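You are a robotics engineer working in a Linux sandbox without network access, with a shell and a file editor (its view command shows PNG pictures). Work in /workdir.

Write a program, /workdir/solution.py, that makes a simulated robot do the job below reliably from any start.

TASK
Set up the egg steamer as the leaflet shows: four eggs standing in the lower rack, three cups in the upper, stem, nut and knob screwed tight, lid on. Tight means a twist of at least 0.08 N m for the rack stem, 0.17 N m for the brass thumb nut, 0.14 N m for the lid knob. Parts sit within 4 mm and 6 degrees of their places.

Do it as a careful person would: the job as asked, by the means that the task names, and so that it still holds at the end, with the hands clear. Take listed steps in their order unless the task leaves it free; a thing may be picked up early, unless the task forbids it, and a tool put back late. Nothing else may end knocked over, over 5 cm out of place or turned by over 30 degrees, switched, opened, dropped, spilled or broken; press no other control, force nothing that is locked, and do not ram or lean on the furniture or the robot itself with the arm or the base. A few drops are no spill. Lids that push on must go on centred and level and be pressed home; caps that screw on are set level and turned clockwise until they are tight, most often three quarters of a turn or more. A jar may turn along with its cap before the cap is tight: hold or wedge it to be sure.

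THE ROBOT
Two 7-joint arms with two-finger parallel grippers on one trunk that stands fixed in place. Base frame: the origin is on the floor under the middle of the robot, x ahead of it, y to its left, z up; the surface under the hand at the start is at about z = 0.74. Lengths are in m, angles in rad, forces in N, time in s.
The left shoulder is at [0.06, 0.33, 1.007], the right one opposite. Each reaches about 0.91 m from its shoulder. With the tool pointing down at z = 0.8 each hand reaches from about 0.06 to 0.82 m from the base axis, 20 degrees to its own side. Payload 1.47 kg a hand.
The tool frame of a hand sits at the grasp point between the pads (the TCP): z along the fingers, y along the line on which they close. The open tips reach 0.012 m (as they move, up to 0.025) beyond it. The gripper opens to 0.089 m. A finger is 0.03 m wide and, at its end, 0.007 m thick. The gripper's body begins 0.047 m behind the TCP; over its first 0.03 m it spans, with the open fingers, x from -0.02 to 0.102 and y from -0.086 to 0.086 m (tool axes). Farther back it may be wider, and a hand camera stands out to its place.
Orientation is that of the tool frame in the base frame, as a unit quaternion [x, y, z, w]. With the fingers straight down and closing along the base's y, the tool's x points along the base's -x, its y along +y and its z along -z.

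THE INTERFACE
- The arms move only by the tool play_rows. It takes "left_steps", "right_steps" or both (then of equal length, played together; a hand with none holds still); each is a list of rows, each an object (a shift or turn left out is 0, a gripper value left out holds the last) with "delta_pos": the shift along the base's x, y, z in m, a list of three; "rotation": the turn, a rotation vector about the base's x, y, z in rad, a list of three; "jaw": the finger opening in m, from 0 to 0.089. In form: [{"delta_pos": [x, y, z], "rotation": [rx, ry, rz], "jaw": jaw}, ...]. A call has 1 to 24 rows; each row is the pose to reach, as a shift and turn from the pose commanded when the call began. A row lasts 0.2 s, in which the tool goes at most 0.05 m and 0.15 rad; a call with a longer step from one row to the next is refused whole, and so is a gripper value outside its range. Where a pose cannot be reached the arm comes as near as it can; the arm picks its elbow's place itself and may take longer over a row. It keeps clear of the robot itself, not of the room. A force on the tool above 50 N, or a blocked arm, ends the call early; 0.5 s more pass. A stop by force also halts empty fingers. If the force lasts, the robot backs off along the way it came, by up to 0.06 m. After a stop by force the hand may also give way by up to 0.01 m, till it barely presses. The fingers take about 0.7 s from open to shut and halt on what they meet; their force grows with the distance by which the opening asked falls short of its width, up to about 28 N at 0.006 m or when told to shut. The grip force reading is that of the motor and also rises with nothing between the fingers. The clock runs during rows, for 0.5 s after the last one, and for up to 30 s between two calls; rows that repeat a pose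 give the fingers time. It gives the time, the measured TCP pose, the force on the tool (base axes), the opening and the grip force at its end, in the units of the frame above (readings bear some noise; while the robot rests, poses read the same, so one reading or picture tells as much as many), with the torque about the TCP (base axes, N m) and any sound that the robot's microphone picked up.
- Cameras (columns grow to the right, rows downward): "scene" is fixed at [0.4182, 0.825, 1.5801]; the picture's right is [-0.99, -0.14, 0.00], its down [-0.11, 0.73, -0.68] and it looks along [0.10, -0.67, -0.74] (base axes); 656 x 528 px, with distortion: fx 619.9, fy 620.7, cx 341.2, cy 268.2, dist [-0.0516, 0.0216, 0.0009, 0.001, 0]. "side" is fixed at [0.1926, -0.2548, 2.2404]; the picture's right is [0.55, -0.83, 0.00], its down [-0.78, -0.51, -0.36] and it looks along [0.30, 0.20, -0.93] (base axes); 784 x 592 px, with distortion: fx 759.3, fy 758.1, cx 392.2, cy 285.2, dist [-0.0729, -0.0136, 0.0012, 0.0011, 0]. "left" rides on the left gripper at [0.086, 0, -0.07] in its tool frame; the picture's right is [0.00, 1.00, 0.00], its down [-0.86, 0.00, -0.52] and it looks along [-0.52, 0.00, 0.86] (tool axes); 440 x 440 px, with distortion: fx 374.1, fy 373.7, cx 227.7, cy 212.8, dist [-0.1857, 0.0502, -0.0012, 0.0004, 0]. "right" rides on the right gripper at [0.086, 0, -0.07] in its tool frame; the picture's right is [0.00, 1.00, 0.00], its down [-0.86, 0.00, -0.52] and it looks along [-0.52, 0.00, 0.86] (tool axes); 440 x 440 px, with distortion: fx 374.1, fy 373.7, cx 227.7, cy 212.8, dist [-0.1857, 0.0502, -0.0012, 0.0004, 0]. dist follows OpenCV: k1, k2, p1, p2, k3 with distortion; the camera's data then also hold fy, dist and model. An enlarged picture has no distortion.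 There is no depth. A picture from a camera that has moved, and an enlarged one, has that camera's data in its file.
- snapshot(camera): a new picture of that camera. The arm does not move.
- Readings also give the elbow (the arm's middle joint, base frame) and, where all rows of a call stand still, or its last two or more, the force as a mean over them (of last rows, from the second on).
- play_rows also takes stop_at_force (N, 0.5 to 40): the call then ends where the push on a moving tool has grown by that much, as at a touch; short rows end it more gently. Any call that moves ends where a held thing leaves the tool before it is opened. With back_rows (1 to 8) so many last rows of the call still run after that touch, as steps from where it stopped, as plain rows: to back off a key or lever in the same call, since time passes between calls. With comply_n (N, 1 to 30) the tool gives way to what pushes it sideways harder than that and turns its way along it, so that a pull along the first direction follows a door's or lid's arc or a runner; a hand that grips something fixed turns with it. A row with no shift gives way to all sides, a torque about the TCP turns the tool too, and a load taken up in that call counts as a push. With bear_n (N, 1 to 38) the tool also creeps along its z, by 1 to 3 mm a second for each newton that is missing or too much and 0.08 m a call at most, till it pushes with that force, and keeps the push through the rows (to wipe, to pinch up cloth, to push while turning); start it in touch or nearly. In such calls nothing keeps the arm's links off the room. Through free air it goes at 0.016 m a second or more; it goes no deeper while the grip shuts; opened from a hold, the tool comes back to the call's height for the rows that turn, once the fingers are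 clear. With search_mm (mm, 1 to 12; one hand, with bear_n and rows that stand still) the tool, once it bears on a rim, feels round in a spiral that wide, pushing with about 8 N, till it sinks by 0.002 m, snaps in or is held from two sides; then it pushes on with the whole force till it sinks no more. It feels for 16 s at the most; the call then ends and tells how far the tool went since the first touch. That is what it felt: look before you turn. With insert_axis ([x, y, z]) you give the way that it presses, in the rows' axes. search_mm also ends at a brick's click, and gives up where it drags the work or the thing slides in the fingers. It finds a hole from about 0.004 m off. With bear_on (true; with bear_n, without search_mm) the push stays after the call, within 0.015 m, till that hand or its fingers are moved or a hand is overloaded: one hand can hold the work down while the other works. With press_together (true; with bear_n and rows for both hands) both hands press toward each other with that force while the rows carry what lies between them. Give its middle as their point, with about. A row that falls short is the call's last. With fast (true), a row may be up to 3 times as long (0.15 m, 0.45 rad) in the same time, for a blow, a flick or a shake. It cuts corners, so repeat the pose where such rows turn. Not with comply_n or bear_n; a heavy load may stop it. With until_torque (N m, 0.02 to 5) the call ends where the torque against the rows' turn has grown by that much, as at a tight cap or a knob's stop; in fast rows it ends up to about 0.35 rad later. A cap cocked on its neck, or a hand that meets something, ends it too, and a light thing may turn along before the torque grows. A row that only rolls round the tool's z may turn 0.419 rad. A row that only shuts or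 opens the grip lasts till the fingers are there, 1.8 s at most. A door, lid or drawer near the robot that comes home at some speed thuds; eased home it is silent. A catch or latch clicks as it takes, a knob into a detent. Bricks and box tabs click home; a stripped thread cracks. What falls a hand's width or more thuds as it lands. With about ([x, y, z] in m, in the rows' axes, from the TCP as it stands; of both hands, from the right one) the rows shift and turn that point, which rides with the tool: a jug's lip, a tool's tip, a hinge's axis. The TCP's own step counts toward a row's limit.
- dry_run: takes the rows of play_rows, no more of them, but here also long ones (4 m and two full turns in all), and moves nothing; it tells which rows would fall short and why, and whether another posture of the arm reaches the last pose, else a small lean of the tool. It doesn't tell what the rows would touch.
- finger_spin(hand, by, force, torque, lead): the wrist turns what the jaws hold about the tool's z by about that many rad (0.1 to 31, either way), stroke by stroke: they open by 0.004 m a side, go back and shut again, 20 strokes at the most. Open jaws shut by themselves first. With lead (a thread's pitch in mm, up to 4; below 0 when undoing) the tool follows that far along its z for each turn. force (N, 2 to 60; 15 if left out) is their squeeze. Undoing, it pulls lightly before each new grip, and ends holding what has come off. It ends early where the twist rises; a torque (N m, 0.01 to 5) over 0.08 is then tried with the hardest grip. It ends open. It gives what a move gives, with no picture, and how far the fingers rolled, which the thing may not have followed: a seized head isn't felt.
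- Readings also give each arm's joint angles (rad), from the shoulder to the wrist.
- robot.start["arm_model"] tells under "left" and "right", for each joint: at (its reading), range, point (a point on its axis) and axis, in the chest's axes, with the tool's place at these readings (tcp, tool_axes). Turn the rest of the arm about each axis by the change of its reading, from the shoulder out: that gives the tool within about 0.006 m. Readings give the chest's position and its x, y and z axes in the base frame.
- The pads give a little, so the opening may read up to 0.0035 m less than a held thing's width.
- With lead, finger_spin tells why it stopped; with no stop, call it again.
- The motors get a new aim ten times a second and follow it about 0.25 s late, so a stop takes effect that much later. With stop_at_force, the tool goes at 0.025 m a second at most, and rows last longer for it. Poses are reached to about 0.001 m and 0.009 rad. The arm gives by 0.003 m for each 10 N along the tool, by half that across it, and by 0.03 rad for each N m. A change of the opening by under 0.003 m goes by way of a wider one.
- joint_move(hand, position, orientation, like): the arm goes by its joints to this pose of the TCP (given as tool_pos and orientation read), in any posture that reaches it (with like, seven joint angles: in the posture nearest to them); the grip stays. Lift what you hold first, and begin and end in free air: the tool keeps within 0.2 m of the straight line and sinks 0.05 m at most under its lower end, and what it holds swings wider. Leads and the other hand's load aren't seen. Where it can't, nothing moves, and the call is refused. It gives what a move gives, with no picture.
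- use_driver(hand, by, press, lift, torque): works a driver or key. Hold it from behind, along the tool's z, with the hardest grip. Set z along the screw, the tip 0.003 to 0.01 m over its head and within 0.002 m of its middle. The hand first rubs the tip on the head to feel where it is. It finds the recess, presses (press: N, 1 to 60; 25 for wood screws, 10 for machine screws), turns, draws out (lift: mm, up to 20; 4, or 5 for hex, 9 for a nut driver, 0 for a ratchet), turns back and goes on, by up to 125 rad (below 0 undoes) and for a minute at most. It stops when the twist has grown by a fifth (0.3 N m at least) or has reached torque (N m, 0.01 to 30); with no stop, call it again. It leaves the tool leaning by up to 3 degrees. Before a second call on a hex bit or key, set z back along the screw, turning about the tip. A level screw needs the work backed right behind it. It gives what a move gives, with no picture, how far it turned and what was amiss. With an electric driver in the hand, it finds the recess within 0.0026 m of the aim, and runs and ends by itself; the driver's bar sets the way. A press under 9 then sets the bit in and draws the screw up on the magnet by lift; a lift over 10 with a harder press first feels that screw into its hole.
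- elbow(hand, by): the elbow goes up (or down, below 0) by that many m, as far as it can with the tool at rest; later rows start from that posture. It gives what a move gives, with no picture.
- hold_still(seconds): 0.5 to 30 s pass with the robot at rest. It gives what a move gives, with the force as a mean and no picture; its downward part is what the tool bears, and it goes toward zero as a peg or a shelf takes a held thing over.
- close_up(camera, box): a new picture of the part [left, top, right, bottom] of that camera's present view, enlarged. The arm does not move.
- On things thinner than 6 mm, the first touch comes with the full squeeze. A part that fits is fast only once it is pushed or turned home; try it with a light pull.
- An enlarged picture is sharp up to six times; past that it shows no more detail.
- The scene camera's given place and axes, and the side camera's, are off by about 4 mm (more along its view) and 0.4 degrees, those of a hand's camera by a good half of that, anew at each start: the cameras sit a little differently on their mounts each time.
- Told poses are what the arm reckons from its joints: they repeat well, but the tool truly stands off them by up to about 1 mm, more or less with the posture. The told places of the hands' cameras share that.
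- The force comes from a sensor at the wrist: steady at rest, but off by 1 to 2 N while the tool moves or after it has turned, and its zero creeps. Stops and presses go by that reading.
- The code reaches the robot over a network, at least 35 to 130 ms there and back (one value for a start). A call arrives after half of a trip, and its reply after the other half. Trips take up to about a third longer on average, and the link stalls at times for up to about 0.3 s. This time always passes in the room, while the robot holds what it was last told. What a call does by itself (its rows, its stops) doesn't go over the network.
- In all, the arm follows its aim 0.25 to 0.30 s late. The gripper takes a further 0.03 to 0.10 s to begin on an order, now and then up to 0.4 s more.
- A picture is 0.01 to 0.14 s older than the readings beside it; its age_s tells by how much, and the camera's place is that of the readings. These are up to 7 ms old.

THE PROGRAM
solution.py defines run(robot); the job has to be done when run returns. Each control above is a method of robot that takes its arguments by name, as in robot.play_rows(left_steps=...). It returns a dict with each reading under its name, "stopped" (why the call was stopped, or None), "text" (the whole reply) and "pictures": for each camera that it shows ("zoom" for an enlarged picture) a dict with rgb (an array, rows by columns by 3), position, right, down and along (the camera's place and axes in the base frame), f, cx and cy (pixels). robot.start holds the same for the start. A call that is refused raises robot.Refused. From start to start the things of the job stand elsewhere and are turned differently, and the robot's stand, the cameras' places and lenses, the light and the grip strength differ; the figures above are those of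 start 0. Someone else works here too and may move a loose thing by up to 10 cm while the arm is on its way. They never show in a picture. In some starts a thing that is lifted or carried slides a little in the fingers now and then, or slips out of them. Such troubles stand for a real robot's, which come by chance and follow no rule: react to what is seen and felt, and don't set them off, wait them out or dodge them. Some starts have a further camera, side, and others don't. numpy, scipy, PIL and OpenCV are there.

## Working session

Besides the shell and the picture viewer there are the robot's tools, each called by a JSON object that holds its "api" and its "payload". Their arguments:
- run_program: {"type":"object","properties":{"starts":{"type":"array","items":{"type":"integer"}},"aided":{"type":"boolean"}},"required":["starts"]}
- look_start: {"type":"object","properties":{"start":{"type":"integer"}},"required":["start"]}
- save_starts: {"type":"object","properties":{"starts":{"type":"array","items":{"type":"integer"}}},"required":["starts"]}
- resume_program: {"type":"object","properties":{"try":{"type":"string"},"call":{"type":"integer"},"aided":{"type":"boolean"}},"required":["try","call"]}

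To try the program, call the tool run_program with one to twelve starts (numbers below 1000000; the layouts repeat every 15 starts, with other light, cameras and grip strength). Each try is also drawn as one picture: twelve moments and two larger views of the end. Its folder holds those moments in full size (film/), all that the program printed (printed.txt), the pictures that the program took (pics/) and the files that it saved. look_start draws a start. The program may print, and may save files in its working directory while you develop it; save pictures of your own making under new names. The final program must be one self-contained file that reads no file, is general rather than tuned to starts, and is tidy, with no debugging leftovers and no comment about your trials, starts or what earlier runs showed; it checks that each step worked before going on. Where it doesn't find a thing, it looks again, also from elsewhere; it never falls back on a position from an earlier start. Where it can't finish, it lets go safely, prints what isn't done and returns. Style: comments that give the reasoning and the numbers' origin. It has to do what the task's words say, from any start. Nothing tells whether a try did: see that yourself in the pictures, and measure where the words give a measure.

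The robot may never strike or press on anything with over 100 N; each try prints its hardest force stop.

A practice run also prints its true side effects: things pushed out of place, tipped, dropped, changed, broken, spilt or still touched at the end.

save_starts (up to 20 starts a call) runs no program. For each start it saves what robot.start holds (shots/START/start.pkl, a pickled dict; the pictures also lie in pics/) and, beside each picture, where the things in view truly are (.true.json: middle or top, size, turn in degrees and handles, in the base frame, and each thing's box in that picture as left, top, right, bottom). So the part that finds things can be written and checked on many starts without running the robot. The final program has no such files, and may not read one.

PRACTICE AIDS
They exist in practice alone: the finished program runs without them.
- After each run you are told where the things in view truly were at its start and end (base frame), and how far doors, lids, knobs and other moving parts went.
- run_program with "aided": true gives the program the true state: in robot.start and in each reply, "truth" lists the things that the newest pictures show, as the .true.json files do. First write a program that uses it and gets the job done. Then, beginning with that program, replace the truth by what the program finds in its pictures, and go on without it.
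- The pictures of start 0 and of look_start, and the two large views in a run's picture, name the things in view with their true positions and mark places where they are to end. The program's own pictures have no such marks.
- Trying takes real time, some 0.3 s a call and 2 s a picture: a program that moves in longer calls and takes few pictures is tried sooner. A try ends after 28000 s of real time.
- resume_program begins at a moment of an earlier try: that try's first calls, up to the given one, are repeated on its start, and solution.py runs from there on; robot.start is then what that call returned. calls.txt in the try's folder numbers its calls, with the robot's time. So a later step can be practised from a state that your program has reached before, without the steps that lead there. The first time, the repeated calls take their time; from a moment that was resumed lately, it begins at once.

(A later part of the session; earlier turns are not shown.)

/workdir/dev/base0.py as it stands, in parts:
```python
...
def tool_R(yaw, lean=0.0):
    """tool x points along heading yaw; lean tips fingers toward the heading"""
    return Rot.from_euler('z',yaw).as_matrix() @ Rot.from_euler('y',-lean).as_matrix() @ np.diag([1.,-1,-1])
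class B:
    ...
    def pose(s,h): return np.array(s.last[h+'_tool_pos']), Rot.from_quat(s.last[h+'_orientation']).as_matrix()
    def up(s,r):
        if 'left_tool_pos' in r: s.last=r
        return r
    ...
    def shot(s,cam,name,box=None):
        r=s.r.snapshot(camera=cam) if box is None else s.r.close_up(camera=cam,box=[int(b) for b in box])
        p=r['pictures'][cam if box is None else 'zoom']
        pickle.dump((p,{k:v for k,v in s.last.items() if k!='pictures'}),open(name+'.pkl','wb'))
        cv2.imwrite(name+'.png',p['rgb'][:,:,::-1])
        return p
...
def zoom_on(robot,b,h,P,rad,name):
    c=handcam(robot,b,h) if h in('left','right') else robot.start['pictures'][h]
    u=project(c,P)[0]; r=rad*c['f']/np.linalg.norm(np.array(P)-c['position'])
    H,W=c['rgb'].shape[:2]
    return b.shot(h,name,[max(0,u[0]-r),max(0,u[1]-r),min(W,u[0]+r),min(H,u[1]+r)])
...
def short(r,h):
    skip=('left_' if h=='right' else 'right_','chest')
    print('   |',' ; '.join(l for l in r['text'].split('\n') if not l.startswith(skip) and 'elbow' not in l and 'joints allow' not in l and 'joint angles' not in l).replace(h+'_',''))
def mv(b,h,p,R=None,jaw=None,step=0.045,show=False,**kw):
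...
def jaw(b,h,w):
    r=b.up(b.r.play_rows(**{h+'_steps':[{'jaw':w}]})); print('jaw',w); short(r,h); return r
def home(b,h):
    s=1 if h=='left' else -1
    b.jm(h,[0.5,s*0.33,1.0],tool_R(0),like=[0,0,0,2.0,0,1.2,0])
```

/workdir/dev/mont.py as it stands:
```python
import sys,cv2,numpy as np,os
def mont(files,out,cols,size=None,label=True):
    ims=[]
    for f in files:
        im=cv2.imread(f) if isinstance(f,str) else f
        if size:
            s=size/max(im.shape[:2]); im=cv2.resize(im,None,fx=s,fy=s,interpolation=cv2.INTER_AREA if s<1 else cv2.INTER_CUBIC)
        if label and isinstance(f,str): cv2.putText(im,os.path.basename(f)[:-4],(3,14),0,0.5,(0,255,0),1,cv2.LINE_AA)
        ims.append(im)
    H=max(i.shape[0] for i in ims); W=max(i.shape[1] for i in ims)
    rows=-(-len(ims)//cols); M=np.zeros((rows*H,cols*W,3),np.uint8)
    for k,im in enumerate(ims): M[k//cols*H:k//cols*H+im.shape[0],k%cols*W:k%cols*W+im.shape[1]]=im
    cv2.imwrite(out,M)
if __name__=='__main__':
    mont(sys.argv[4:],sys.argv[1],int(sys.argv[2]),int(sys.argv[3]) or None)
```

View /tmp/a.png

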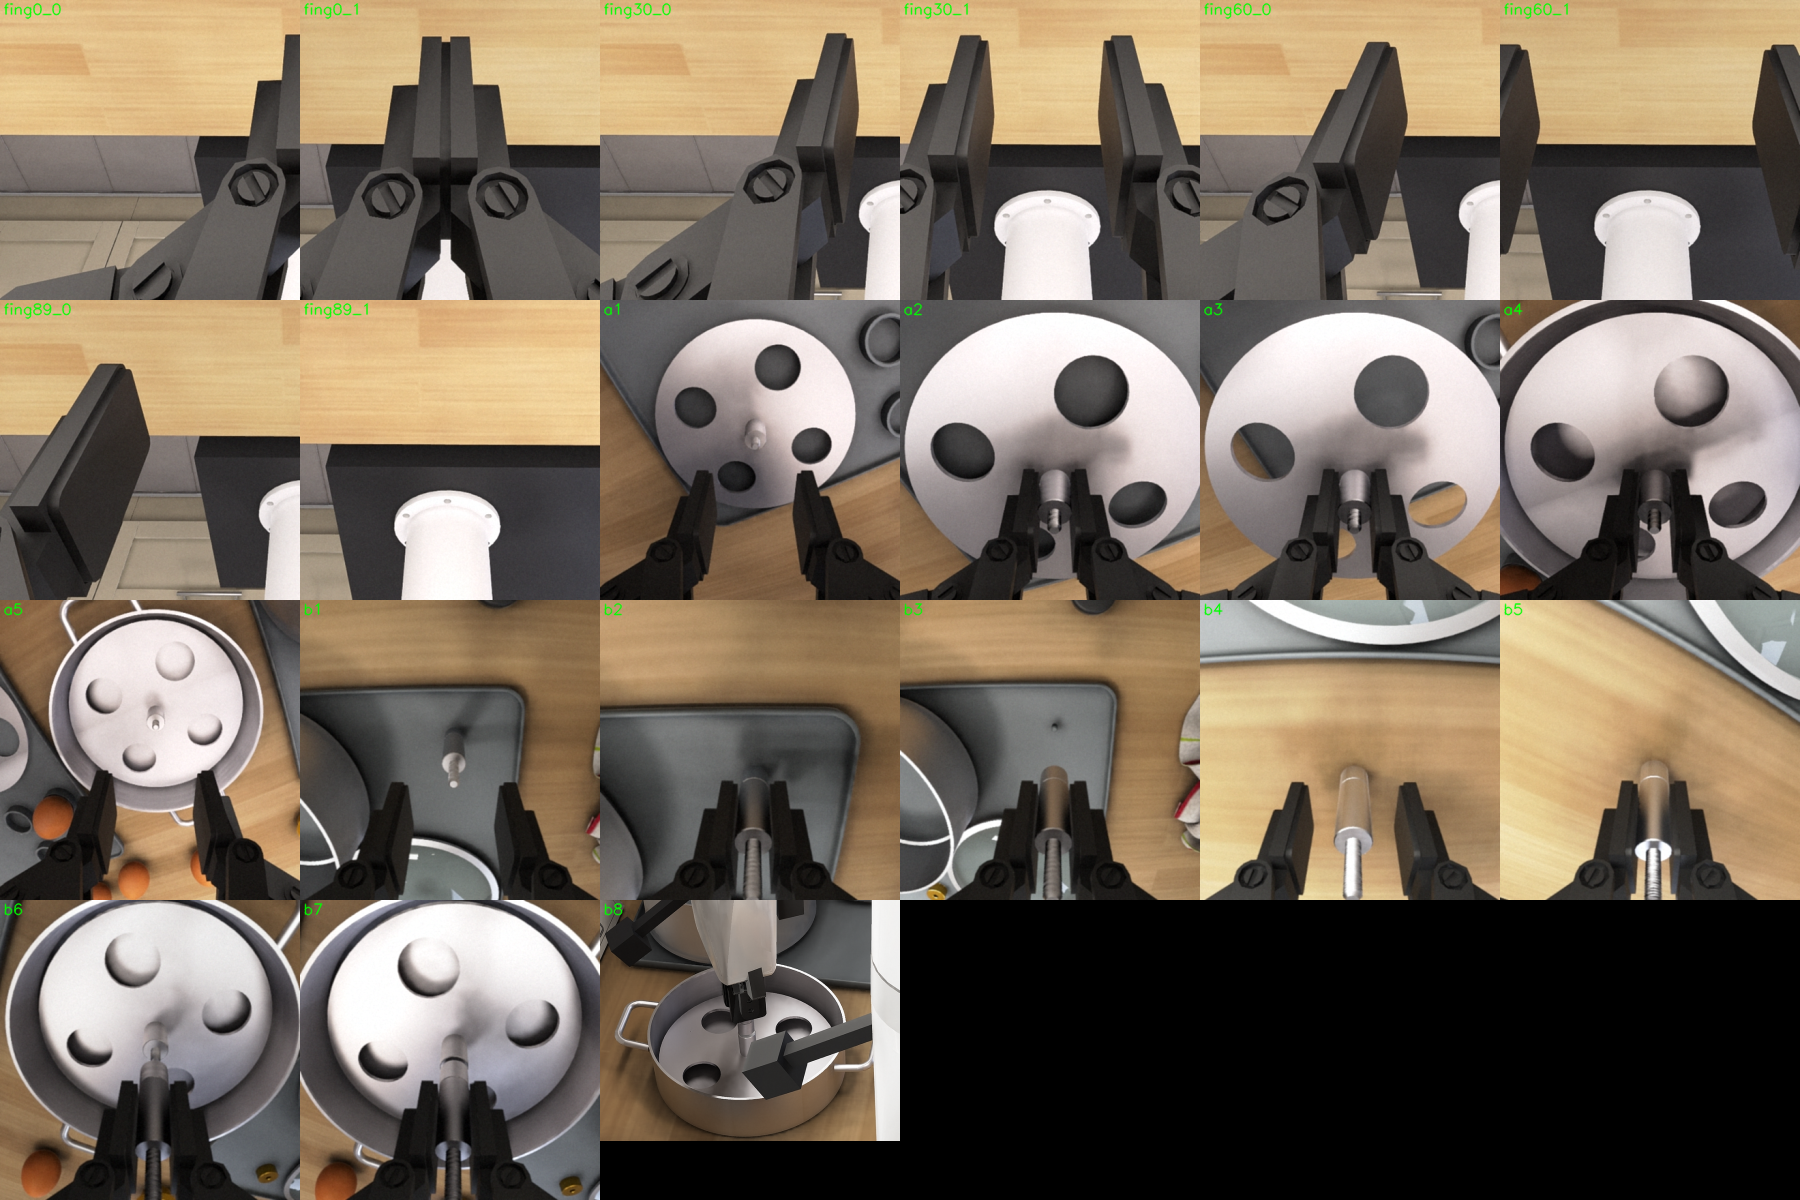

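```bash
cd /workdir; head -c 3500 runs/004_start0/printed.txt | tail -c 2600; cat dev/base0.py > solution.py; cat >> solution.py <<'E'
def run(robot):
    b=B(robot); h='right'
    r=b.up(robot.hold_still(seconds=0.5)); short(r,h)
    for i in range(2):
        r=b.up(robot.finger_spin(hand=h,by=31,lead=1.0,torque=0.12)); short(r,h); print(r['right_joint angles'])
        p=robot.snapshot(camera='right'); print([t for t in p.get('truth',[]) if 'rack' in t['name'] or 'pot' in t['name']])
        b.shot(h,f'c{i}',[150,200,300,350])
        if 'twist' in r['text']: break
E
```

```text
: 0.1
jaw 0.0
   | t: 12.2 ; tool_pos: [0.5002, 0.3302, 1.0002] ; orientation: [1.0, 0.001, -0.001, -0.001] ; force: [0.6, -0.8, 0.5] ; mean force: [0.68, -0.86, 0.51] ; ft_torque: [0.12, 0.07, -0.01] ; gripper_width: 0.0 ; gripper_force: 22.6
mv left err [ 0.3 -0.5 -0.2] rot [-0.15  0.04  0.1 ] F [1.4, -0.5, 0.1] w 0.04 q [-0.04  0.21 -0.08  2.09  0.11  0.75 -0.64]
mv left err [-0.4  0.2  0.3] rot [-0.15 -0.08 -0.49] F [0.2, -0.3, 0.4] w 0.04 q [-0.05  0.36 -0.06  2.14  0.15  0.55 -0.69]
mv left err [-0.6  0.2  0.2] rot [-0.18 -0.07  0.1 ] F [0.1, -0.2, 0.2] w 0.04 q [-0.05  0.36 -0.06  2.15  0.15  0.55 -0.68]
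jaw 0.0
   | t: 20.2 ; tool_pos: [0.5738, 0.3794, 0.7916] ; orientation: [0.974, -0.222, 0.049, 0.009] ; force: [0.3, 0.1, 0.0] ; mean force: [0.32, -0.05, 0.11] ; ft_torque: [-0.03, 0.07, -0.01] ; gripper_width: 0.0161 ; gripper_force: 28.0
mv left err [-0.   0.4 -0.1] rot [-0.21 -0.18  0.21] F [0.9, -0.1, -1.4] w 0.0161 q [-0.04  0.23 -0.07  2.1   0.11  0.72 -0.64]
   | t: 22.6 ; tool_pos: [0.5733, 0.3794, 0.8613] ; orientation: [0.973, -0.222, 0.053, 0.012] ; force: [0.3, -0.3, -1.7] ; mean force: [0.18, -0.39, -1.68] ; ft_torque: [0.05, 0.05, 0.01] ; gripper_width: 0.0161 ; gripper_force: 27.4
mv left err [0.2 0.4 1.5] rot [-0.09 -0.21  0.08] F [-0.2, -0.3, -1.7] w 0.0161 q [ 0.43  0.67  0.06  1.44 -0.05  0.93  0.05]
mv left err [-0.5 -0.7 -0.7] rot [0.01 0.24 0.1 ] F [0.2, 0.2, -1.3] w 0.0161 q [ 0.43  0.75  0.06  1.46 -0.06  0.83  0.06]
mv left err [ 0.7 -1.   9.6] rot [-0.01  0.13  0.1 ] F [0.7, -0.1, -0.1] w 0.0161 q [ 0.43  0.77  0.06  1.46 -0.06  0.8   0.06]
   | t: 30.6 ; tool_pos: [0.6483, 0.0301, 0.7925] ; orientation: [0.974, -0.222, 0.05, 0.012] ; force: [0.7, -0.1, -0.1] ; ft_torque: [0.02, -0.05, -0.03] ; gripper_width: 0.0161 ; gripper_force: 27.7 ; stopped in row 11 (left hand): the force on the tool changed by as much as was asked; the commanded pose now lies on the row's line, as far along as the tool got
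jaw 0.04
   | t: 31.6 ; tool_pos: [0.6479, 0.0309, 0.7922] ; orientation: [0.974, -0.222, 0.05, 0.012] ; force: [0.1, -0.1, -0.2] ; mean force: [0.13, -0.03, -0.1] ; ft_torque: [0.02, 0.0, 0.01] ; gripper_width: 0.04 ; gripper_force: 0.0
mv left err [-0.1 -0.2 -0.5] rot [-0.01  0.13  0.1 ] F [0.2, -0.2, -0.1] w 0.04 q [ 0.42  0.62  0.07  1.37 -0.05  1.05  0.05]
mv left err [ 0.5 -0.7  0.2] rot [-0.11 -0.23 -0.34] F [-0.1, -0.2, 0.2] w 0.04 q [ 0.12 -0.29 -0.15  2.24 -0.04  1.18 -0.02]
mv right err [ 0.1 -0.5  1. ] rot [ 0.21 -0.1   0.25] F [-6.5, -0.4, 6.3] w 0.04 q [-0.02  0.78 -0.03  1.09  0.03  1.1  -0.06]
mv right err [-0
```

{"api": "resume_program", "payload": {"try": "004_start0", "call": 55, "aided": true}}

```text
start 0: the program ran to its end; ended at 201 s after 7 calls; force stops 0; side effects: none; picture: runs/005_start0/film.png
truly, at the start (base frame, m): steamer pot middle [0.65, 0.03, 0.766], turned -90.0 degrees; egg rack middle [0.576, 0.378, 0.769], turned -90.0 degrees; steamer ring middle [0.718, -0.187, 0.783], turned -90.0 degrees; cup rack middle [0.724, 0.242, 0.752], turned -90.0 degrees; glass steamer lid middle [0.583, -0.312, 0.765], turned -90.0 degrees; brown hen egg middle [0.434, 0.058, 0.768], turned 13.0 degrees; brown hen egg middle [0.428, 0.235, 0.768], turned 85.0 degrees; brown hen egg middle [0.451, 0.159, 0.768], turned 83.0 degrees; brown hen egg middle [0.596, 0.186, 0.775], turned -90.0 degrees; poaching cup middle [0.741, 0.395, 0.756], turned -119.0 degrees; poaching cup middle [0.878, 0.323, 0.752], turned 100.0 degrees; poaching cup middle [0.424, -0.097, 0.752], turned -93.0 degrees; rack stem middle [0.775, -0.355, 0.782], turned -90.0 degrees; brass thumb nut middle [0.538, -0.193, 0.75], turned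 4.0 degrees; lid knob middle [0.888, -0.384, 0.753], turned 107.0 degrees; grey lid tray middle [0.65, -0.25, 0.747], turned -90.0 degrees
truly, at the end (base frame, m): steamer pot middle [0.65, 0.03, 0.766], turned -90.0 degrees; egg rack middle [0.651, 0.031, 0.77], turned 83.0 degrees; steamer ring middle [0.718, -0.187, 0.783], turned -90.0 degrees; cup rack middle [0.724, 0.242, 0.752], turned -90.0 degrees; glass steamer lid middle [0.583, -0.312, 0.765], turned -90.0 degrees; brown hen egg middle [0.434, 0.058, 0.768], turned 13.0 degrees; brown hen egg middle [0.428, 0.235, 0.768], turned 85.0 degrees; brown hen egg middle [0.451, 0.159, 0.768], turned 83.0 degrees; brown hen egg middle [0.596, 0.186, 0.775], turned -90.0 degrees; poaching cup middle [0.741, 0.395, 0.756], turned -119.0 degrees; poaching cup middle [0.878, 0.323, 0.752], turned 100.0 degrees; poaching cup middle [0.424, -0.097, 0.752], turned -93.0 degrees; rack stem middle [0.651, 0.031, 0.824], turned 94.0 degrees; lid knob middle [0.888, -0.384, 0.753], turned 107.0 degrees; steamer leaflet middle [0.93, 0.03, 0.873], turned -90.0 degrees; grey egg tray middle [0.65, 0.31, 0.748], turned -90.0 degrees
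   | t: 73.0 ; tool_pos: [0.6501, 0.0295, 0.838] ; orientation: [0.969, 0.249, 0.0, 0.001] ; force: [-0.1, 0.3, 0.2] ; mean force: [-0.06, 0.17, 0.17] ; ft_torque: [-0.03, -0.03, -0.01] ; gripper_width: 0.0148 ; gripper_force: 27.9
   | t: 133.2 ; tool_pos: [0.6498, 0.0288, 0.8341] ; orientation: [-0.415, 0.91, 0.003, 0.007] ; force: [3.8, -0.1, -3.1] ; mean force: [3.73, 0.06, -3.21] ; ft_torque: [0.0, 0.56, -0.03] ; gripper_width: 0.0229 ; gripper_force: 0.0 ; fingers rolled: 18.5 ; strokes: 7
[0.726, 0.948, -0.33, 1.044, 0.295, 1.176, 2.704]
[{'name': 'steamer pot', 'centre': [0.65, 0.03, 0.766], 'size': [0.179, 0.247, 0.052], 'yaw': -90.0, 'tilt': 0, 'foot_top_z': [0.74, 0.792]}, {'name': 'egg rack', 'centre': [0.65, 0.029, 0.77], 'size': [0.166, 0.166, 0.051], 'yaw': -111.0, 'tilt': 0, 'foot_top_z': [0.745, 0.796]}, {'name': 'cup rack', 'centre': [0.724, 0.242, 0.752], 'size': [0.166, 0.166, 0.016], 'yaw': -90.0, 'tilt': 0, 'foot_top_z': [0.744, 0.76]}, {'name': 'rack stem', 'centre': [0.65, 0.029, 0.824], 'size': [0.015, 0.015, 0.077], 'yaw': -69.0, 'tilt': 0, 'foot_top_z': [0.785, 0.862]}]
   | t: 201.2 ; tool_pos: [0.6502, 0.0293, 0.8337] ; orientation: [-0.421, 0.907, 0.0, 0.003] ; force: [3.9, 0.3, -3.0] ; mean force: [3.8, 0.2, -2.74] ; ft_torque: [-0.07, 0.58, -0.03] ; gripper_width: 0.0224 ; gripper_force: 0.0 ; fingers rolled: 15.708 ; strokes: 8
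[0.726, 0.963, -0.335, 1.014, 0.293, 1.199, 2.695]
[{'name': 'steamer pot', 'centre': [0.65, 0.03, 0.766], 'size': [0.179, 0.247, 0.052], 'yaw': -90.0, 'tilt': 0, 'foot_top_z': [0.74, 0.792]}, {'name': 'egg rack', 'centre': [0.651, 0.031, 0.77], 'size': [0.166, 0.166, 0.051], 'yaw': 83.0, 'tilt': 0, 'foot_top_z': [0.745, 0.796]}, {'name': 'cup rack', 'centre': [0.724, 0.242, 0.752], 'size': [0.166, 0.166, 0.016], 'yaw': -90.0, 'tilt': 0, 'foot_top_z': [0.744, 0.76]}, {'name': 'rack stem', 'centre': [0.651, 0.031, 0.824], 'size': [0.015, 0.015, 0.077], 'yaw': 94.0, 'tilt': 0, 'foot_top_z': [0.785, 0.862]}]
```

```bash
cd /workdir; grep -n "right" runs/004_start0/printed.txt | head -12 | cut -c1-200; ls runs/005_start0/film; cd runs/005_start0; python3 ../../dev/mont.py /tmp/a.png 3 560 film/11* ../004_start0/film/06* ../004_start0/film/07*  c0.png c1.png; ls ../004_start0/film
```

```text
2:jm right 7.3 None [0.4997, -0.3297, 0.9997] [0.023, -0.122, -0.021, 2.08, -0.003, 1.18, 0.002]
26:mv right err [ 0.1 -0.5  1. ] rot [ 0.21 -0.1   0.25] F [-6.5, -0.4, 6.3] w 0.04 q [-0.02  0.78 -0.03  1.09  0.03  1.1  -0.06]
27:mv right err [-0.4  0.3 -0.6] rot [-0.44  0.13 -0.27] F [-6.6, -0.5, 5.9] w 0.04 q [-0.01  0.82 -0.03  1.18  0.03  0.96 -0.04]
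28:mv right err [0.4 0.2 0.1] rot [ 0.21 -0.21  0.25] F [-0.2, -0.3, -0.1] w 0.04 q [-0.02  0.91 -0.02  1.24  0.04  0.82 -0.06]
29:mv right err [-0.6  0.1 -0.1] rot [ 0.14  0.24 -0.33] F [0.1, 0.0, 0.0] w 0.04 q [-0.02  0.92 -0.02  1.23  0.04  0.83 -0.05]
32:mv right err [-0.3 -0.4 -0.8] rot [-0.02  0.13  0.23] F [-0.3, 0.2, -1.1] w 0.0148 q [-0.02  0.8  -0.02  1.14  0.03  1.03 -0.05]
33:mv right err [1.5 0.  0.9] rot [-0.12  0.02  0.1 ] F [0.1, -0.1, -1.1] w 0.0148 q [ 0.07 -0.39  0.02  2.71 -0.01  0.64  0.1 ]
34:mv right err [-0.5  0.2  0.1] rot [ 0.03 -0.21 -0.34] F [-0.1, 0.2, -0.6] w 0.0148 q [ 0.05 -0.1   0.04  2.8  -0.05  0.26  0.14]
35:mv right err [0.  0.3 4.8] rot [-0.01 -0.21  0.11] F [-0.4, -0.4, 0.2] w 0.0148 q [ 0.05 -0.07  0.04  2.8  -0.05  0.23  0.13]
36:   | t: 55.5 ; tool_pos: [0.4157, -0.2997, 0.7894] ; orientation: [0.996, 0.001, 0.089, 0.0] ; force: [-0.4, -0.4, 0.2] ; ft_torque: [0.04, -0.05, 0.01] ; gripper_width: 0.0148 ; gripper_force: 28.
39:mv right err [-0.4 -0.5 -0.2] rot [-0.11 -0.03 -0.16] F [-0.6, 0.1, -0.6] w 0.04 q [ 0.08  0.    0.    2.64 -0.    0.5  -0.41]
40:mv right err [ 0.2 -0.4 -0.3] rot [-0.11 -0.03  0.31] F [-0.5, 0.1, -0.8] w 0.04 q [ 0.08  0.    0.    2.64 -0.    0.5  -0.42]
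00_0s.png
01_7s.png
02_18s.png
03_26s.png
04_32s.png
05_37s.png
06_52s.png
07_58s.png
08_63s.png
09_72s.png
10_201s.png
11_201s.png
00_0s.png
01_7s.png
02_12s.png
03_18s.png
04_26s.png
05_32s.png
06_46s.png
07_52s.png
08_58s.png
09_63s.png
10_72s.png
11_72s.png
```

View /tmp/a.png

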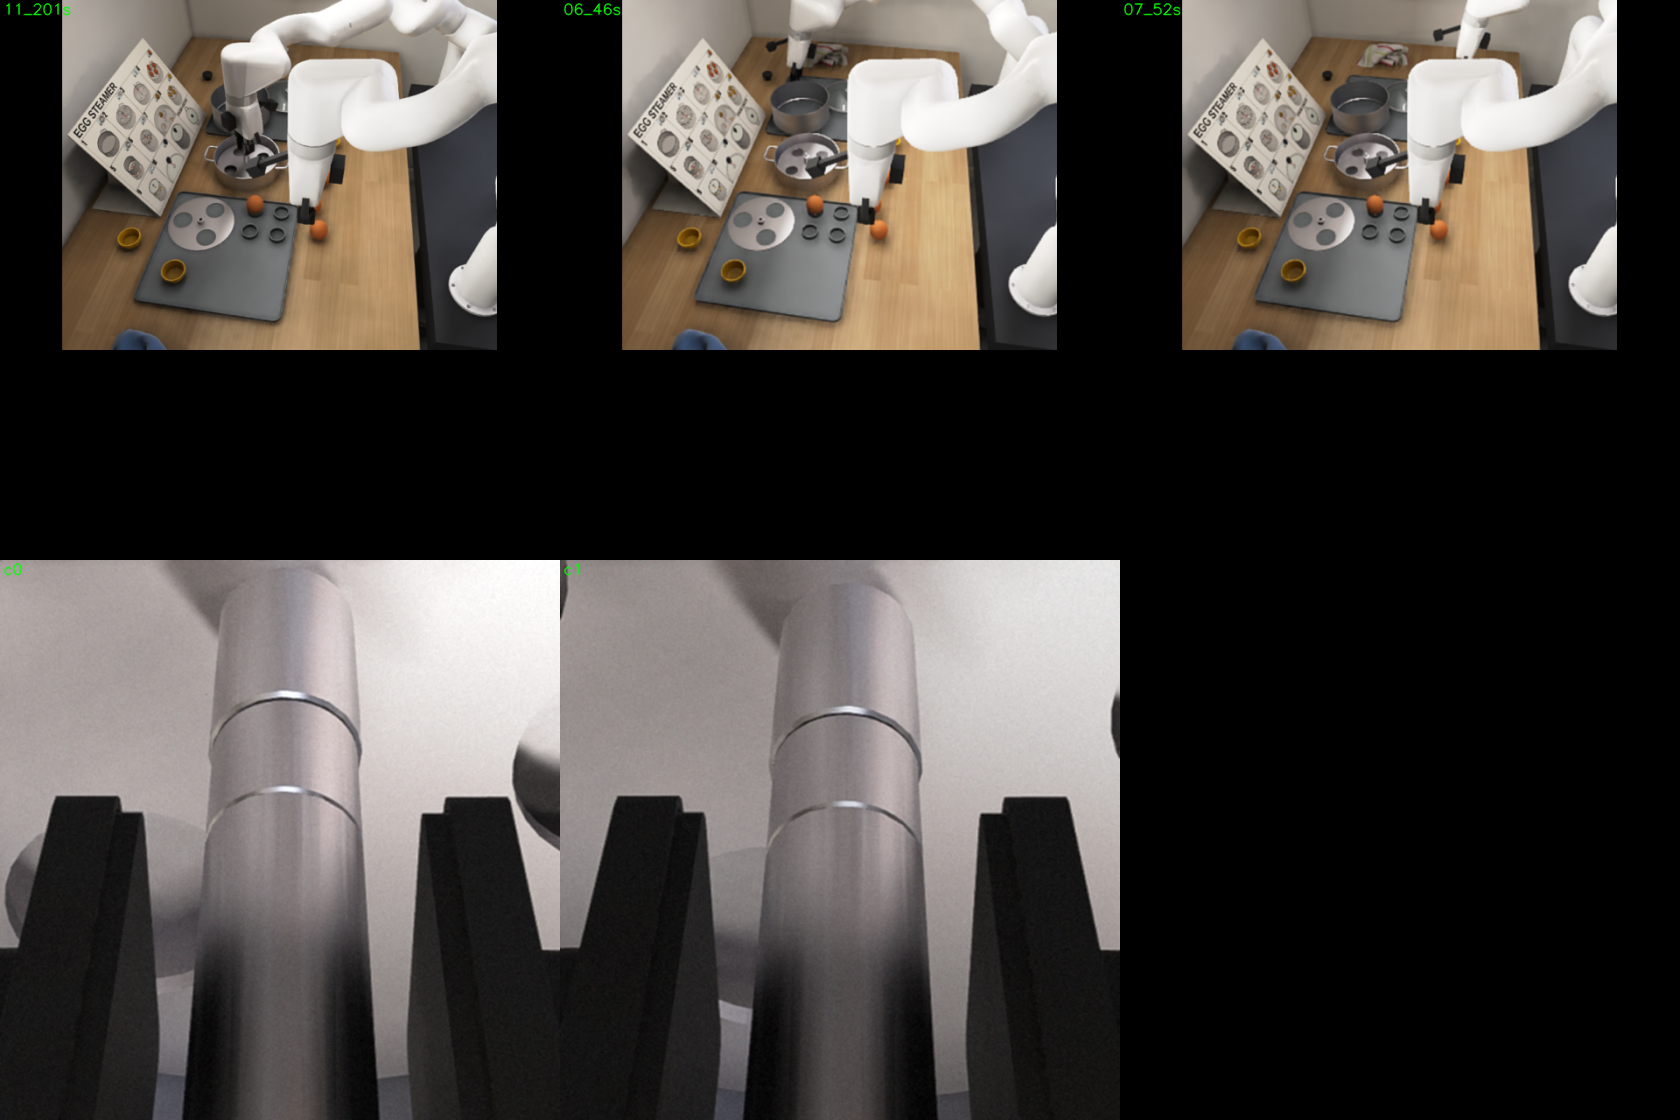

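```bash
cd /workdir; cat >> dev/base0.py <<'E'
def turn(b,h,ang,step=0.41,jaw=None,**kw):
    n=int(np.ceil(abs(ang)/step)); q0=b.last[h+'_joint angles'][6]
    rows=[dict(rotation=[0,0,-ang*k/n],**({} if jaw is None else {'jaw':jaw})) for k in range(1,n+1)]
    r=b.up(b.r.play_rows(**{h+'_steps':rows},**kw)); print('turn',ang,kw,'q7',q0,r[h+'_joint angles'][6]); short(r,h); return r
def yaws(robot,cam,names):
    p=robot.snapshot(camera=cam); print('   TRUTH',[(t['name'],t['centre'],t['yaw'],t['tilt']) for t in p.get('truth',[]) if any(n in t['name'] for n in names)])
E
cat dev/base0.py > solution.py; cat >> solution.py <<'E'
def run(robot):
    b=B(robot); h='right'; N=['egg rack','stem','pot']
    turn(b,h,2.6,bear_n=6,until_torque=0.06); yaws(robot,h,N)
    for i in range(4):
        jaw(b,h,0.024); turn(b,h,-2.75-b.last['right_joint angles'][6]); jaw(b,h,0)
        r=turn(b,h,5.5,bear_n=12,until_torque=0.06); yaws(robot,h,N)
        if r['stopped']: break
    jaw(b,h,0.024); turn(b,h,-2.0-b.last['right_joint angles'][6]); jaw(b,h,0)
    for i in range(12):
        turn(b,h,0.15,step=0.05,bear_n=20); yaws(robot,h,N)
E
```

```text
(no output)
```

{"api": "resume_program", "payload": {"try": "004_start0", "call": 55, "aided": true}}

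```text
start 0: the program ran to its end; ended at 139 s after 49 calls; force stops 0; side effects: st stem is still touched; picture: runs/006_start0/film.png
truly, at the start (base frame, m): steamer pot middle [0.65, 0.03, 0.766], turned -90.0 degrees; egg rack middle [0.576, 0.378, 0.769], turned -90.0 degrees; steamer ring middle [0.718, -0.187, 0.783], turned -90.0 degrees; cup rack middle [0.724, 0.242, 0.752], turned -90.0 degrees; glass steamer lid middle [0.583, -0.312, 0.765], turned -90.0 degrees; brown hen egg middle [0.434, 0.058, 0.768], turned 13.0 degrees; brown hen egg middle [0.428, 0.235, 0.768], turned 85.0 degrees; brown hen egg middle [0.451, 0.159, 0.768], turned 83.0 degrees; brown hen egg middle [0.596, 0.186, 0.775], turned -90.0 degrees; poaching cup middle [0.741, 0.395, 0.756], turned -119.0 degrees; poaching cup middle [0.878, 0.323, 0.752], turned 100.0 degrees; poaching cup middle [0.424, -0.097, 0.752], turned -93.0 degrees; rack stem middle [0.775, -0.355, 0.782], turned -90.0 degrees; brass thumb nut middle [0.538, -0.193, 0.75], turned 4.0 degrees; lid knob middle [0.888, -0.384, 0.753], turned 107.0 degrees; grey lid tray middle [0.65, -0.25, 0.747], turned -90.0 degrees
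truly, at the end (base frame, m): steamer pot middle [0.65, 0.03, 0.766], turned -90.0 degrees; egg rack middle [0.653, 0.031, 0.77], turned -90.0 degrees; steamer ring middle [0.718, -0.187, 0.783], turned -90.0 degrees; cup rack middle [0.724, 0.242, 0.752], turned -90.0 degrees; glass steamer lid middle [0.583, -0.312, 0.765], turned -90.0 degrees; brown hen egg middle [0.434, 0.058, 0.768], turned 13.0 degrees; brown hen egg middle [0.428, 0.235, 0.768], turned 85.0 degrees; brown hen egg middle [0.451, 0.159, 0.768], turned 83.0 degrees; brown hen egg middle [0.596, 0.186, 0.775], turned -90.0 degrees; poaching cup middle [0.741, 0.395, 0.756], turned -119.0 degrees; poaching cup middle [0.878, 0.323, 0.752], turned 100.0 degrees; poaching cup middle [0.424, -0.097, 0.752], turned -93.0 degrees; rack stem middle [0.653, 0.031, 0.825], turned 28.0 degrees; brass thumb nut middle [0.538, -0.193, 0.75], turned 4.0 degrees; lid knob middle [0.888, -0.384, 0.753], turned 107.0 degrees; steamer leaflet middle [0.93, 0.03, 0.873], turned -90.0 degrees
TH [('steamer pot', [0.65, 0.03, 0.766], -90.0, 0), ('egg rack', [0.653, 0.031, 0.77], -90.0, 0), ('rack stem', [0.653, 0.031, 0.825], 79.0, 0)]
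turn 0.15 {'bear_n': 20} q7 -0.838 -0.702
   | t: 131.9 ; tool_pos: [0.6538, 0.0321, 0.8171] ; orientation: [0.783, 0.623, -0.002, 0.002] ; force: [1.3, 0.9, 20.2] ; ft_torque: [-0.58, 1.05, -0.01] ; gripper_width: 0.0148 ; gripper_force: 28.3
   TRUTH [('steamer pot', [0.65, 0.03, 0.766], -90.0, 0), ('egg rack', [0.653, 0.031, 0.77], -90.0, 0), ('rack stem', [0.653, 0.031, 0.825], 70.0, 0)]
turn 0.15 {'bear_n': 20} q7 -0.702 -0.564
   | t: 133.3 ; tool_pos: [0.6539, 0.0321, 0.8171] ; orientation: [0.827, 0.563, -0.002, 0.002] ; force: [0.7, 0.7, 19.9] ; ft_torque: [-0.37, 0.62, 0.01] ; gripper_width: 0.0148 ; gripper_force: 27.8
   TRUTH [('steamer pot', [0.65, 0.03, 0.766], -90.0, 0), ('egg rack', [0.653, 0.031, 0.77], -90.0, 0), ('rack stem', [0.653, 0.031, 0.825], 62.0, 0)]
turn 0.15 {'bear_n': 20} q7 -0.564 -0.421
   | t: 134.7 ; tool_pos: [0.654, 0.032, 0.817] ; orientation: [0.867, 0.498, -0.001, 0.002] ; force: [1.4, 1.2, 20.3] ; ft_torque: [-0.55, 0.94, 0.0] ; gripper_width: 0.0148 ; gripper_force: 27.9
   TRUTH [('steamer pot', [0.65, 0.03, 0.766], -90.0, 0), ('egg rack', [0.653, 0.031, 0.77], -90.0, 0), ('rack stem', [0.653, 0.031, 0.825], 53.0, 0)]
turn 0.15 {'bear_n': 20} q7 -0.421 -0.284
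   | t: 136.0 ; tool_pos: [0.6539, 0.0319, 0.817] ; orientation: [0.902, 0.433, -0.001, 0.001] ; force: [3.0, 2.4, 19.4] ; ft_torque: [-0.43, 0.76, 0.01] ; gripper_width: 0.0148 ; gripper_force: 27.6
   TRUTH [('steamer pot', [0.65, 0.03, 0.766], -90.0, 0), ('egg rack', [0.653, 0.031, 0.77], -90.0, 0), ('rack stem', [0.653, 0.031, 0.825], 45.0, 0)]
turn 0.15 {'bear_n': 20} q7 -0.284 -0.141
   | t: 137.4 ; tool_pos: [0.6539, 0.0317, 0.817] ; orientation: [0.932, 0.362, -0.001, 0.001] ; force: [2.4, 1.5, 20.7] ; ft_torque: [-0.44, 0.77, 0.01] ; gripper_width: 0.0148 ; gripper_force: 27.7
   TRUTH [('steamer pot', [0.65, 0.03, 0.766], -90.0, 0), ('egg rack', [0.653, 0.031, 0.77], -90.0, 0), ('rack stem', [0.653, 0.031, 0.825], 36.0, 0)]
turn 0.15 {'bear_n': 20} q7 -0.141 -0.002
   | t: 138.8 ; tool_pos: [0.654, 0.0316, 0.817] ; orientation: [0.957, 0.292, -0.001, 0.0] ; force: [2.0, 0.6, 19.8] ; ft_torque: [-0.44, 0.69, 0.01] ; gripper_width: 0.0148 ; gripper_force: 27.6
   TRUTH [('steamer pot', [0.65, 0.03, 0.766], -90.0, 0), ('egg rack', [0.653, 0.031, 0.77], -90.0, 0), ('rack stem', [0.653, 0.031, 0.825], 28.0, 0)]
```

```bash
cd /workdir; d=$(ls -d runs/* | tail -1); sed -e 's/orientation: [^;]*;//; s/gripper_//g; s/steamer //g' $d/printed.txt | grep -v "^jaw" | cut -c1-330 | head -48
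```

```text
turn 2.6 {'bear_n': 6, 'until_torque': 0.06} q7 0.105 2.539
   | t: 74.4 ; tool_pos: [0.6514, 0.0307, 0.8376] ;  force: [3.3, 0.0, 2.2] ; ft_torque: [-0.03, 0.58, -0.01] ; width: 0.0148 ; force: 27.9
   TRUTH [('pot', [0.65, 0.03, 0.766], -90.0, 0), ('egg rack', [0.651, 0.03, 0.77], -90.0, 0), ('rack stem', [0.651, 0.03, 0.826], 121.0, 0)]
   | t: 76.0 ; tool_pos: [0.6514, 0.0307, 0.8376] ;  force: [3.2, 0.1, -2.6] ; mean force: [3.17, -0.01, -2.58] ; ft_torque: [-0.03, 0.47, -0.02] ; width: 0.0239 ; force: 0.0
turn -5.291 {} q7 2.541 -2.431
   | t: 79.3 ; tool_pos: [0.6504, 0.0304, 0.8316] ;  force: [6.9, 0.3, -5.5] ; ft_torque: [-0.1, 1.03, -0.07] ; width: 0.0239 ; force: 0.2
   | t: 80.3 ; tool_pos: [0.6506, 0.0304, 0.8318] ;  force: [7.2, 0.3, -5.5] ; mean force: [7.03, 0.35, -5.57] ; ft_torque: [-0.1, 1.04, -0.05] ; width: 0.0148 ; force: 28.1
turn 5.5 {'bear_n': 12, 'until_torque': 0.06} q7 -2.429 2.721
   | t: 84.6 ; tool_pos: [0.652, 0.0309, 0.8301] ;  force: [-0.7, -2.1, 10.2] ; ft_torque: [-0.11, 0.65, -0.02] ; width: 0.0148 ; force: 27.4
   TRUTH [('pot', [0.65, 0.03, 0.766], -90.0, 0), ('egg rack', [0.652, 0.031, 0.77], -90.0, 0), ('rack stem', [0.652, 0.031, 0.825], 166.0, 0)]
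   | t: 86.2 ; tool_pos: [0.652, 0.0309, 0.8301] ;  force: [3.8, 0.1, -3.0] ; mean force: [3.71, 0.17, -3.03] ; ft_torque: [-0.03, 0.56, -0.03] ; width: 0.0239 ; force: 0.0
turn -5.473 {} q7 2.723 -2.407
   | t: 89.7 ; tool_pos: [0.6503, 0.03, 0.8196] ;  force: [6.8, 0.2, -5.6] ; ft_torque: [-0.09, 1.02, -0.06] ; width: 0.0239 ; force: 0.1
   | t: 90.7 ; tool_pos: [0.6501, 0.0302, 0.8195] ;  force: [6.8, 0.6, -5.7] ; mean force: [6.86, 0.44, -5.55] ; ft_torque: [-0.1, 1.03, -0.05] ; width: 0.0148 ; force: 27.7
turn 5.5 {'bear_n': 12, 'until_torque': 0.06} q7 -2.407 2.745
   | t: 95.0 ; tool_pos: [0.6519, 0.0296, 0.8166] ;  force: [-0.3, -3.0, 11.8] ; ft_torque: [-0.27, 1.11, -0.02] ; width: 0.0148 ; force: 28.0
   TRUTH [('pot', [0.65, 0.03, 0.766], -90.0, 0), ('egg rack', [0.654, 0.031, 0.77], -90.0, 0), ('rack stem', [0.654, 0.031, 0.825], -140.0, 0)]
   | t: 96.6 ; tool_pos: [0.6521, 0.0296, 0.8167] ;  force: [3.9, 0.1, -2.7] ; mean force: [3.82, 0.03, -2.8] ; ft_torque: [-0.04, 0.6, -0.04] ; width: 0.0237 ; force: 0.1
turn -5.495 {} q7 2.745 -2.398
   | t: 100.1 ; tool_pos: [0.6526, 0.0319, 0.8174] ;  force: [2.1, -2.1, 9.1] ; ft_torque: [0.01, 0.79, -0.07] ; width: 0.0237 ; force: 0.0
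   | t: 101.1 ; tool_pos: [0.6528, 0.0317, 0.8173] ;  force: [5.3, 0.1, 8.3] ; mean force: [4.26, -0.68, 8.66] ; ft_torque: [-0.25, 0.82, -0.07] ; width: 0.0148 ; force: 27.8
turn 5.5 {'bear_n': 12, 'until_torque': 0.06} q7 -2.396 2.738
   | t: 106.1 ; tool_pos: [0.6536, 0.0318, 0.8165] ;  force: [2.2, -1.2, 9.8] ; ft_torque: [0.01, 0.53, -0.01] ; width: 0.0148 ; force: 28.0
   TRUTH [('pot', [0.65, 0.03, 0.766], -90.0, 0), ('egg rack', [0.654, 0.032, 0.77], -90.0, 0), ('rack stem', [0.654, 0.032, 0.825], -140.0, 0)]
   | t: 107.7 ; tool_pos: [0.6536, 0.0318, 0.8167] ;  force: [3.9, 0.1, -2.8] ; mean force: [3.97, -0.01, -2.77] ; ft_torque: [-0.04, 0.57, -0.02] ; width: 0.0237 ; force: 0.0
turn -5.487 {} q7 2.737 -2.384
   | t: 111.1 ; tool_pos: [0.6531, 0.0323, 0.8174] ;  force: [2.7, -1.1, 10.4] ; ft_torque: [-0.05, 0.82, -0.08] ; width: 0.0237 ; force: 0.1
   | t: 112.2 ; tool_pos: [0.6532, 0.0321, 0.8174] ;  force: [4.4, 0.7, 9.5] ; mean force: [3.91, -0.03, 9.78] ; ft_torque: [-0.34, 0.77, -0.06] ; width: 0.0148 ; force: 27.9
turn 5.5 {'bear_n': 12, 'until_torque': 0.06} q7 -2.386 2.749
   | t: 116.5 ; tool_pos: [0.653, 0.0309, 0.8166] ;  force: [3.7, -0.6, 8.9] ; ft_torque: [0.06, 0.72, -0.03] ; width: 0.0148 ; force: 27.9
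   TRUTH [('pot', [0.65, 0.03, 0.766], -90.0, 0), ('egg rack', [0.653, 0.031, 0.77], -90.0, 0), ('rack stem', [0.653, 0.031, 0.825], -141.0, 0)]
   | t: 118.1 ; tool_pos: [0.6529, 0.0308, 0.8168] ;  force: [3.8, 0.1, -2.7] ; mean force: [3.96, 0.02, -2.6] ; ft_torque: [-0.05, 0.57, -0.03] ; width: 0.0237 ; force: 0.0
turn -4.747 {} q7 2.747 -1.676
   | t: 121.3 ; tool_pos: [0.6521, 0.0326, 0.8173] ;  force: [0.9, 0.1, 9.9] ; ft_torque: [-0.06, 0.48, -0.06] ; width: 0.0237 ; force: 0.1
   | t: 122.6 ; tool_pos: [0.6522, 0.0318, 0.8172] ;  force: [3.6, 1.7, 10.2] ; mean force: [2.88, 1.29, 9.65] ; ft_torque: [-0.42, 0.85, -0.04] ; width: 0.0148 ; force: 27.5
turn 0.15 {'bear_n': 20} q7 -1.679 -1.539
   | t: 123.8 ; tool_pos: [0.6525, 0.032, 0.8171] ;  force: [-2.9, -4.5, 21.5] ; ft_torque: [-0.34, 0.81, -0.06] ; width: 0.0148 ; force: 27.6
   TRUTH [('pot', [0.65, 0.03, 0.766], -90.0, 0), ('egg rack', [0.653, 0.031, 0.77], -90.0, 0), ('rack stem', [0.653, 0.031, 0.825], 122.0, 0)]
turn 0.15 {'bear_n': 20} q7 -1.539 -1.401
   | t: 125.2 ; tool_pos: [0.6526, 0.0322, 0.8172] ;  force: [-3.1, -3.9, 21.5] ; ft_torque: [-0.44, 0.73, -0.06] ; width: 0.0148 ; force: 27.7
   TRUTH [('pot', [0.65, 0.03, 0.766], -90.0, 0), ('egg rack', [0.653, 0.031, 0.77], -90.0, 0), ('rack stem', [0.653, 0.031, 0.825], 113.0, 0)]
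turn 0.15 {'bear_n': 20} q7 -1.401 -1.26
   | t: 126.5 ; tool_pos: [0.6529, 0.0322, 0.8172] ;  force: [1.2, 0.7, 19.7] ; ft_torque: [-0.73, 0.79, -0.01] ; width: 0.0148 ; force: 27.9
   TRUTH [('pot', [0.65, 0.03, 0.766], -90.0, 0), ('egg rack', [0.653, 0.031, 0.77], -90.0, 0), ('rack stem', [0.653, 0.031, 0.825], 105.0, 0)]
turn 0.15 {'bear_n': 20} q7 -1.26 -1.121
   | t: 127.9 ; tool_pos: [0.653, 0.0323, 0.8172] ;  force: [2.7, 1.4, 20.6] ; ft_torque: [-0.77, 1.07, -0.03] ; width: 0.0148 ; force: 27.6
   TRUTH [('pot', [0.65, 0.03, 0.766], -90.0, 0), ('egg rack', [0.653, 0.031, 0.77], -90.0, 0), ('rack stem', [0.653, 0.031, 0.825], 96.0, 0)]
turn 0.15 {'bear_n': 20} q7 -1.121 -0.983
```

```bash
cd /workdir
cat dev/base0.py > solution.py; cat >> solution.py <<'E'
def run(robot):
    b=B(robot)
    home(b,'left'); home(b,'right')
    def view(h,P,yaw,lean,d,name,rad=None):
        R=tool_R(yaw,np.radians(lean)); al=R@[-0.518,0,0.8554]
        p=np.array(P)-al*d-R@[0.086,0,-0.07]
        # roll the way that keeps joint 7 inside its range
        p0,R0=b.pose(h); y0=np.arctan2(R0[1,1],R0[0,1])+np.pi/2; y0=(y0+np.pi)%(2*np.pi)-np.pi
        if abs(yaw-y0)>2.5: mv(b,h,(p0+p)/2,tool_R((yaw+y0)/2))
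        mv(b,h,p,R); print('  T',b.last[h+'_ft_torque'])
        if rad: zoom_on(robot,b,h,P,rad,name)
        else: b.shot(h,name)
    E=[0.576,0.378,0.762]
    k=0
    for yaw,lean,d in [(0,31,0.36),(0,0,0.3),(0,0,0.19),(1.2,0,0.19),(2.4,0,0.19),(2.4,0,0.3),(1.2,0,0.3),(-1.2,0,0.3),(-2.4,0,0.3),(-2.4,0,0.19),(-1.2,0,0.19),(0,-25,0.25)]:
        view('left',E,yaw,lean,d,f'L{k:02d}'); k+=1
    C=[0.724,0.242,0.748]
    view('left',C,0,31,0.26,'Lc0'); view('left',C,1.3,10,0.24,'Lc1'); view('left',C,1.3,10,0.24,'Lc2',0.02); view('left',C,-1.3,10,0.24,'Lc3',0.02)
    view('left',[0.741,0.395,0.756],0,25,0.22,'Lu0',0.04); view('left',[0.741,0.395,0.756],1.6,-10,0.22,'Lu1',0.04)
    view('left',[0.428,0.235,0.768],0,-30,0.22,'Le0',0.04); view('left',[0.428,0.235,0.768],1.5,-25,0.22,'Le1',0.04);  view('left',[0.428,0.235,0.768],0,20,0.22,'Le2',0.04)
    view('left',[0.56,0.22,0.755],0,10,0.3,'Lt0')
    mv(b,'left',[0.6,0.33,1.1],tool_R(0,0.6)); b.shot('left','Ls0')
    mv(b,'left',[0.65,0.2,1.1],tool_R(-0.2,1.0)); b.shot('left','Ls1')
    view('left',[0.65,0.03,0.78],-0.5,25,0.3,'Lp0')
    mv(b,'left',[0.4,0.45,1.05],tool_R(0))
    view('right',[0.65,0.03,0.78],0.5,25,0.3,'Rp0'); view('right',[0.65,0.03,0.78],-1.0,0,0.3,'Rp1')
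    Ld=[0.583,-0.312,0.762]; k=0
    for yaw,lean,d in [(0,31,0.36),(0,0,0.3),(0,0,0.21),(1.6,0,0.21),(1.6,0,0.3),(-1.6,0,0.3),(-1.6,0,0.21),(0,-25,0.25)]:
        view('right',Ld,yaw,lean,d,f'R{k:02d}'); k+=1
    view('right',[0.718,-0.187,0.81],0,25,0.3,'Rr0')
    view('right',[0.538,-0.193,0.75],0,25,0.22,'Rn0',0.025)
    view('right',[0.775,-0.355,0.785],0,20,0.22,'Rm0',0.05)
    view('right',[0.888,-0.384,0.753],0,50,0.25,'Rk0',0.03)
    mv(b,'right',[0.6,-0.33,1.1],tool_R(0,0.6)); b.shot('right','Rs0')
    mv(b,'right',[0.65,-0.2,1.1],tool_R(0.2,1.0)); b.shot('right','Rs1')
E
```

```text
(no output)
```

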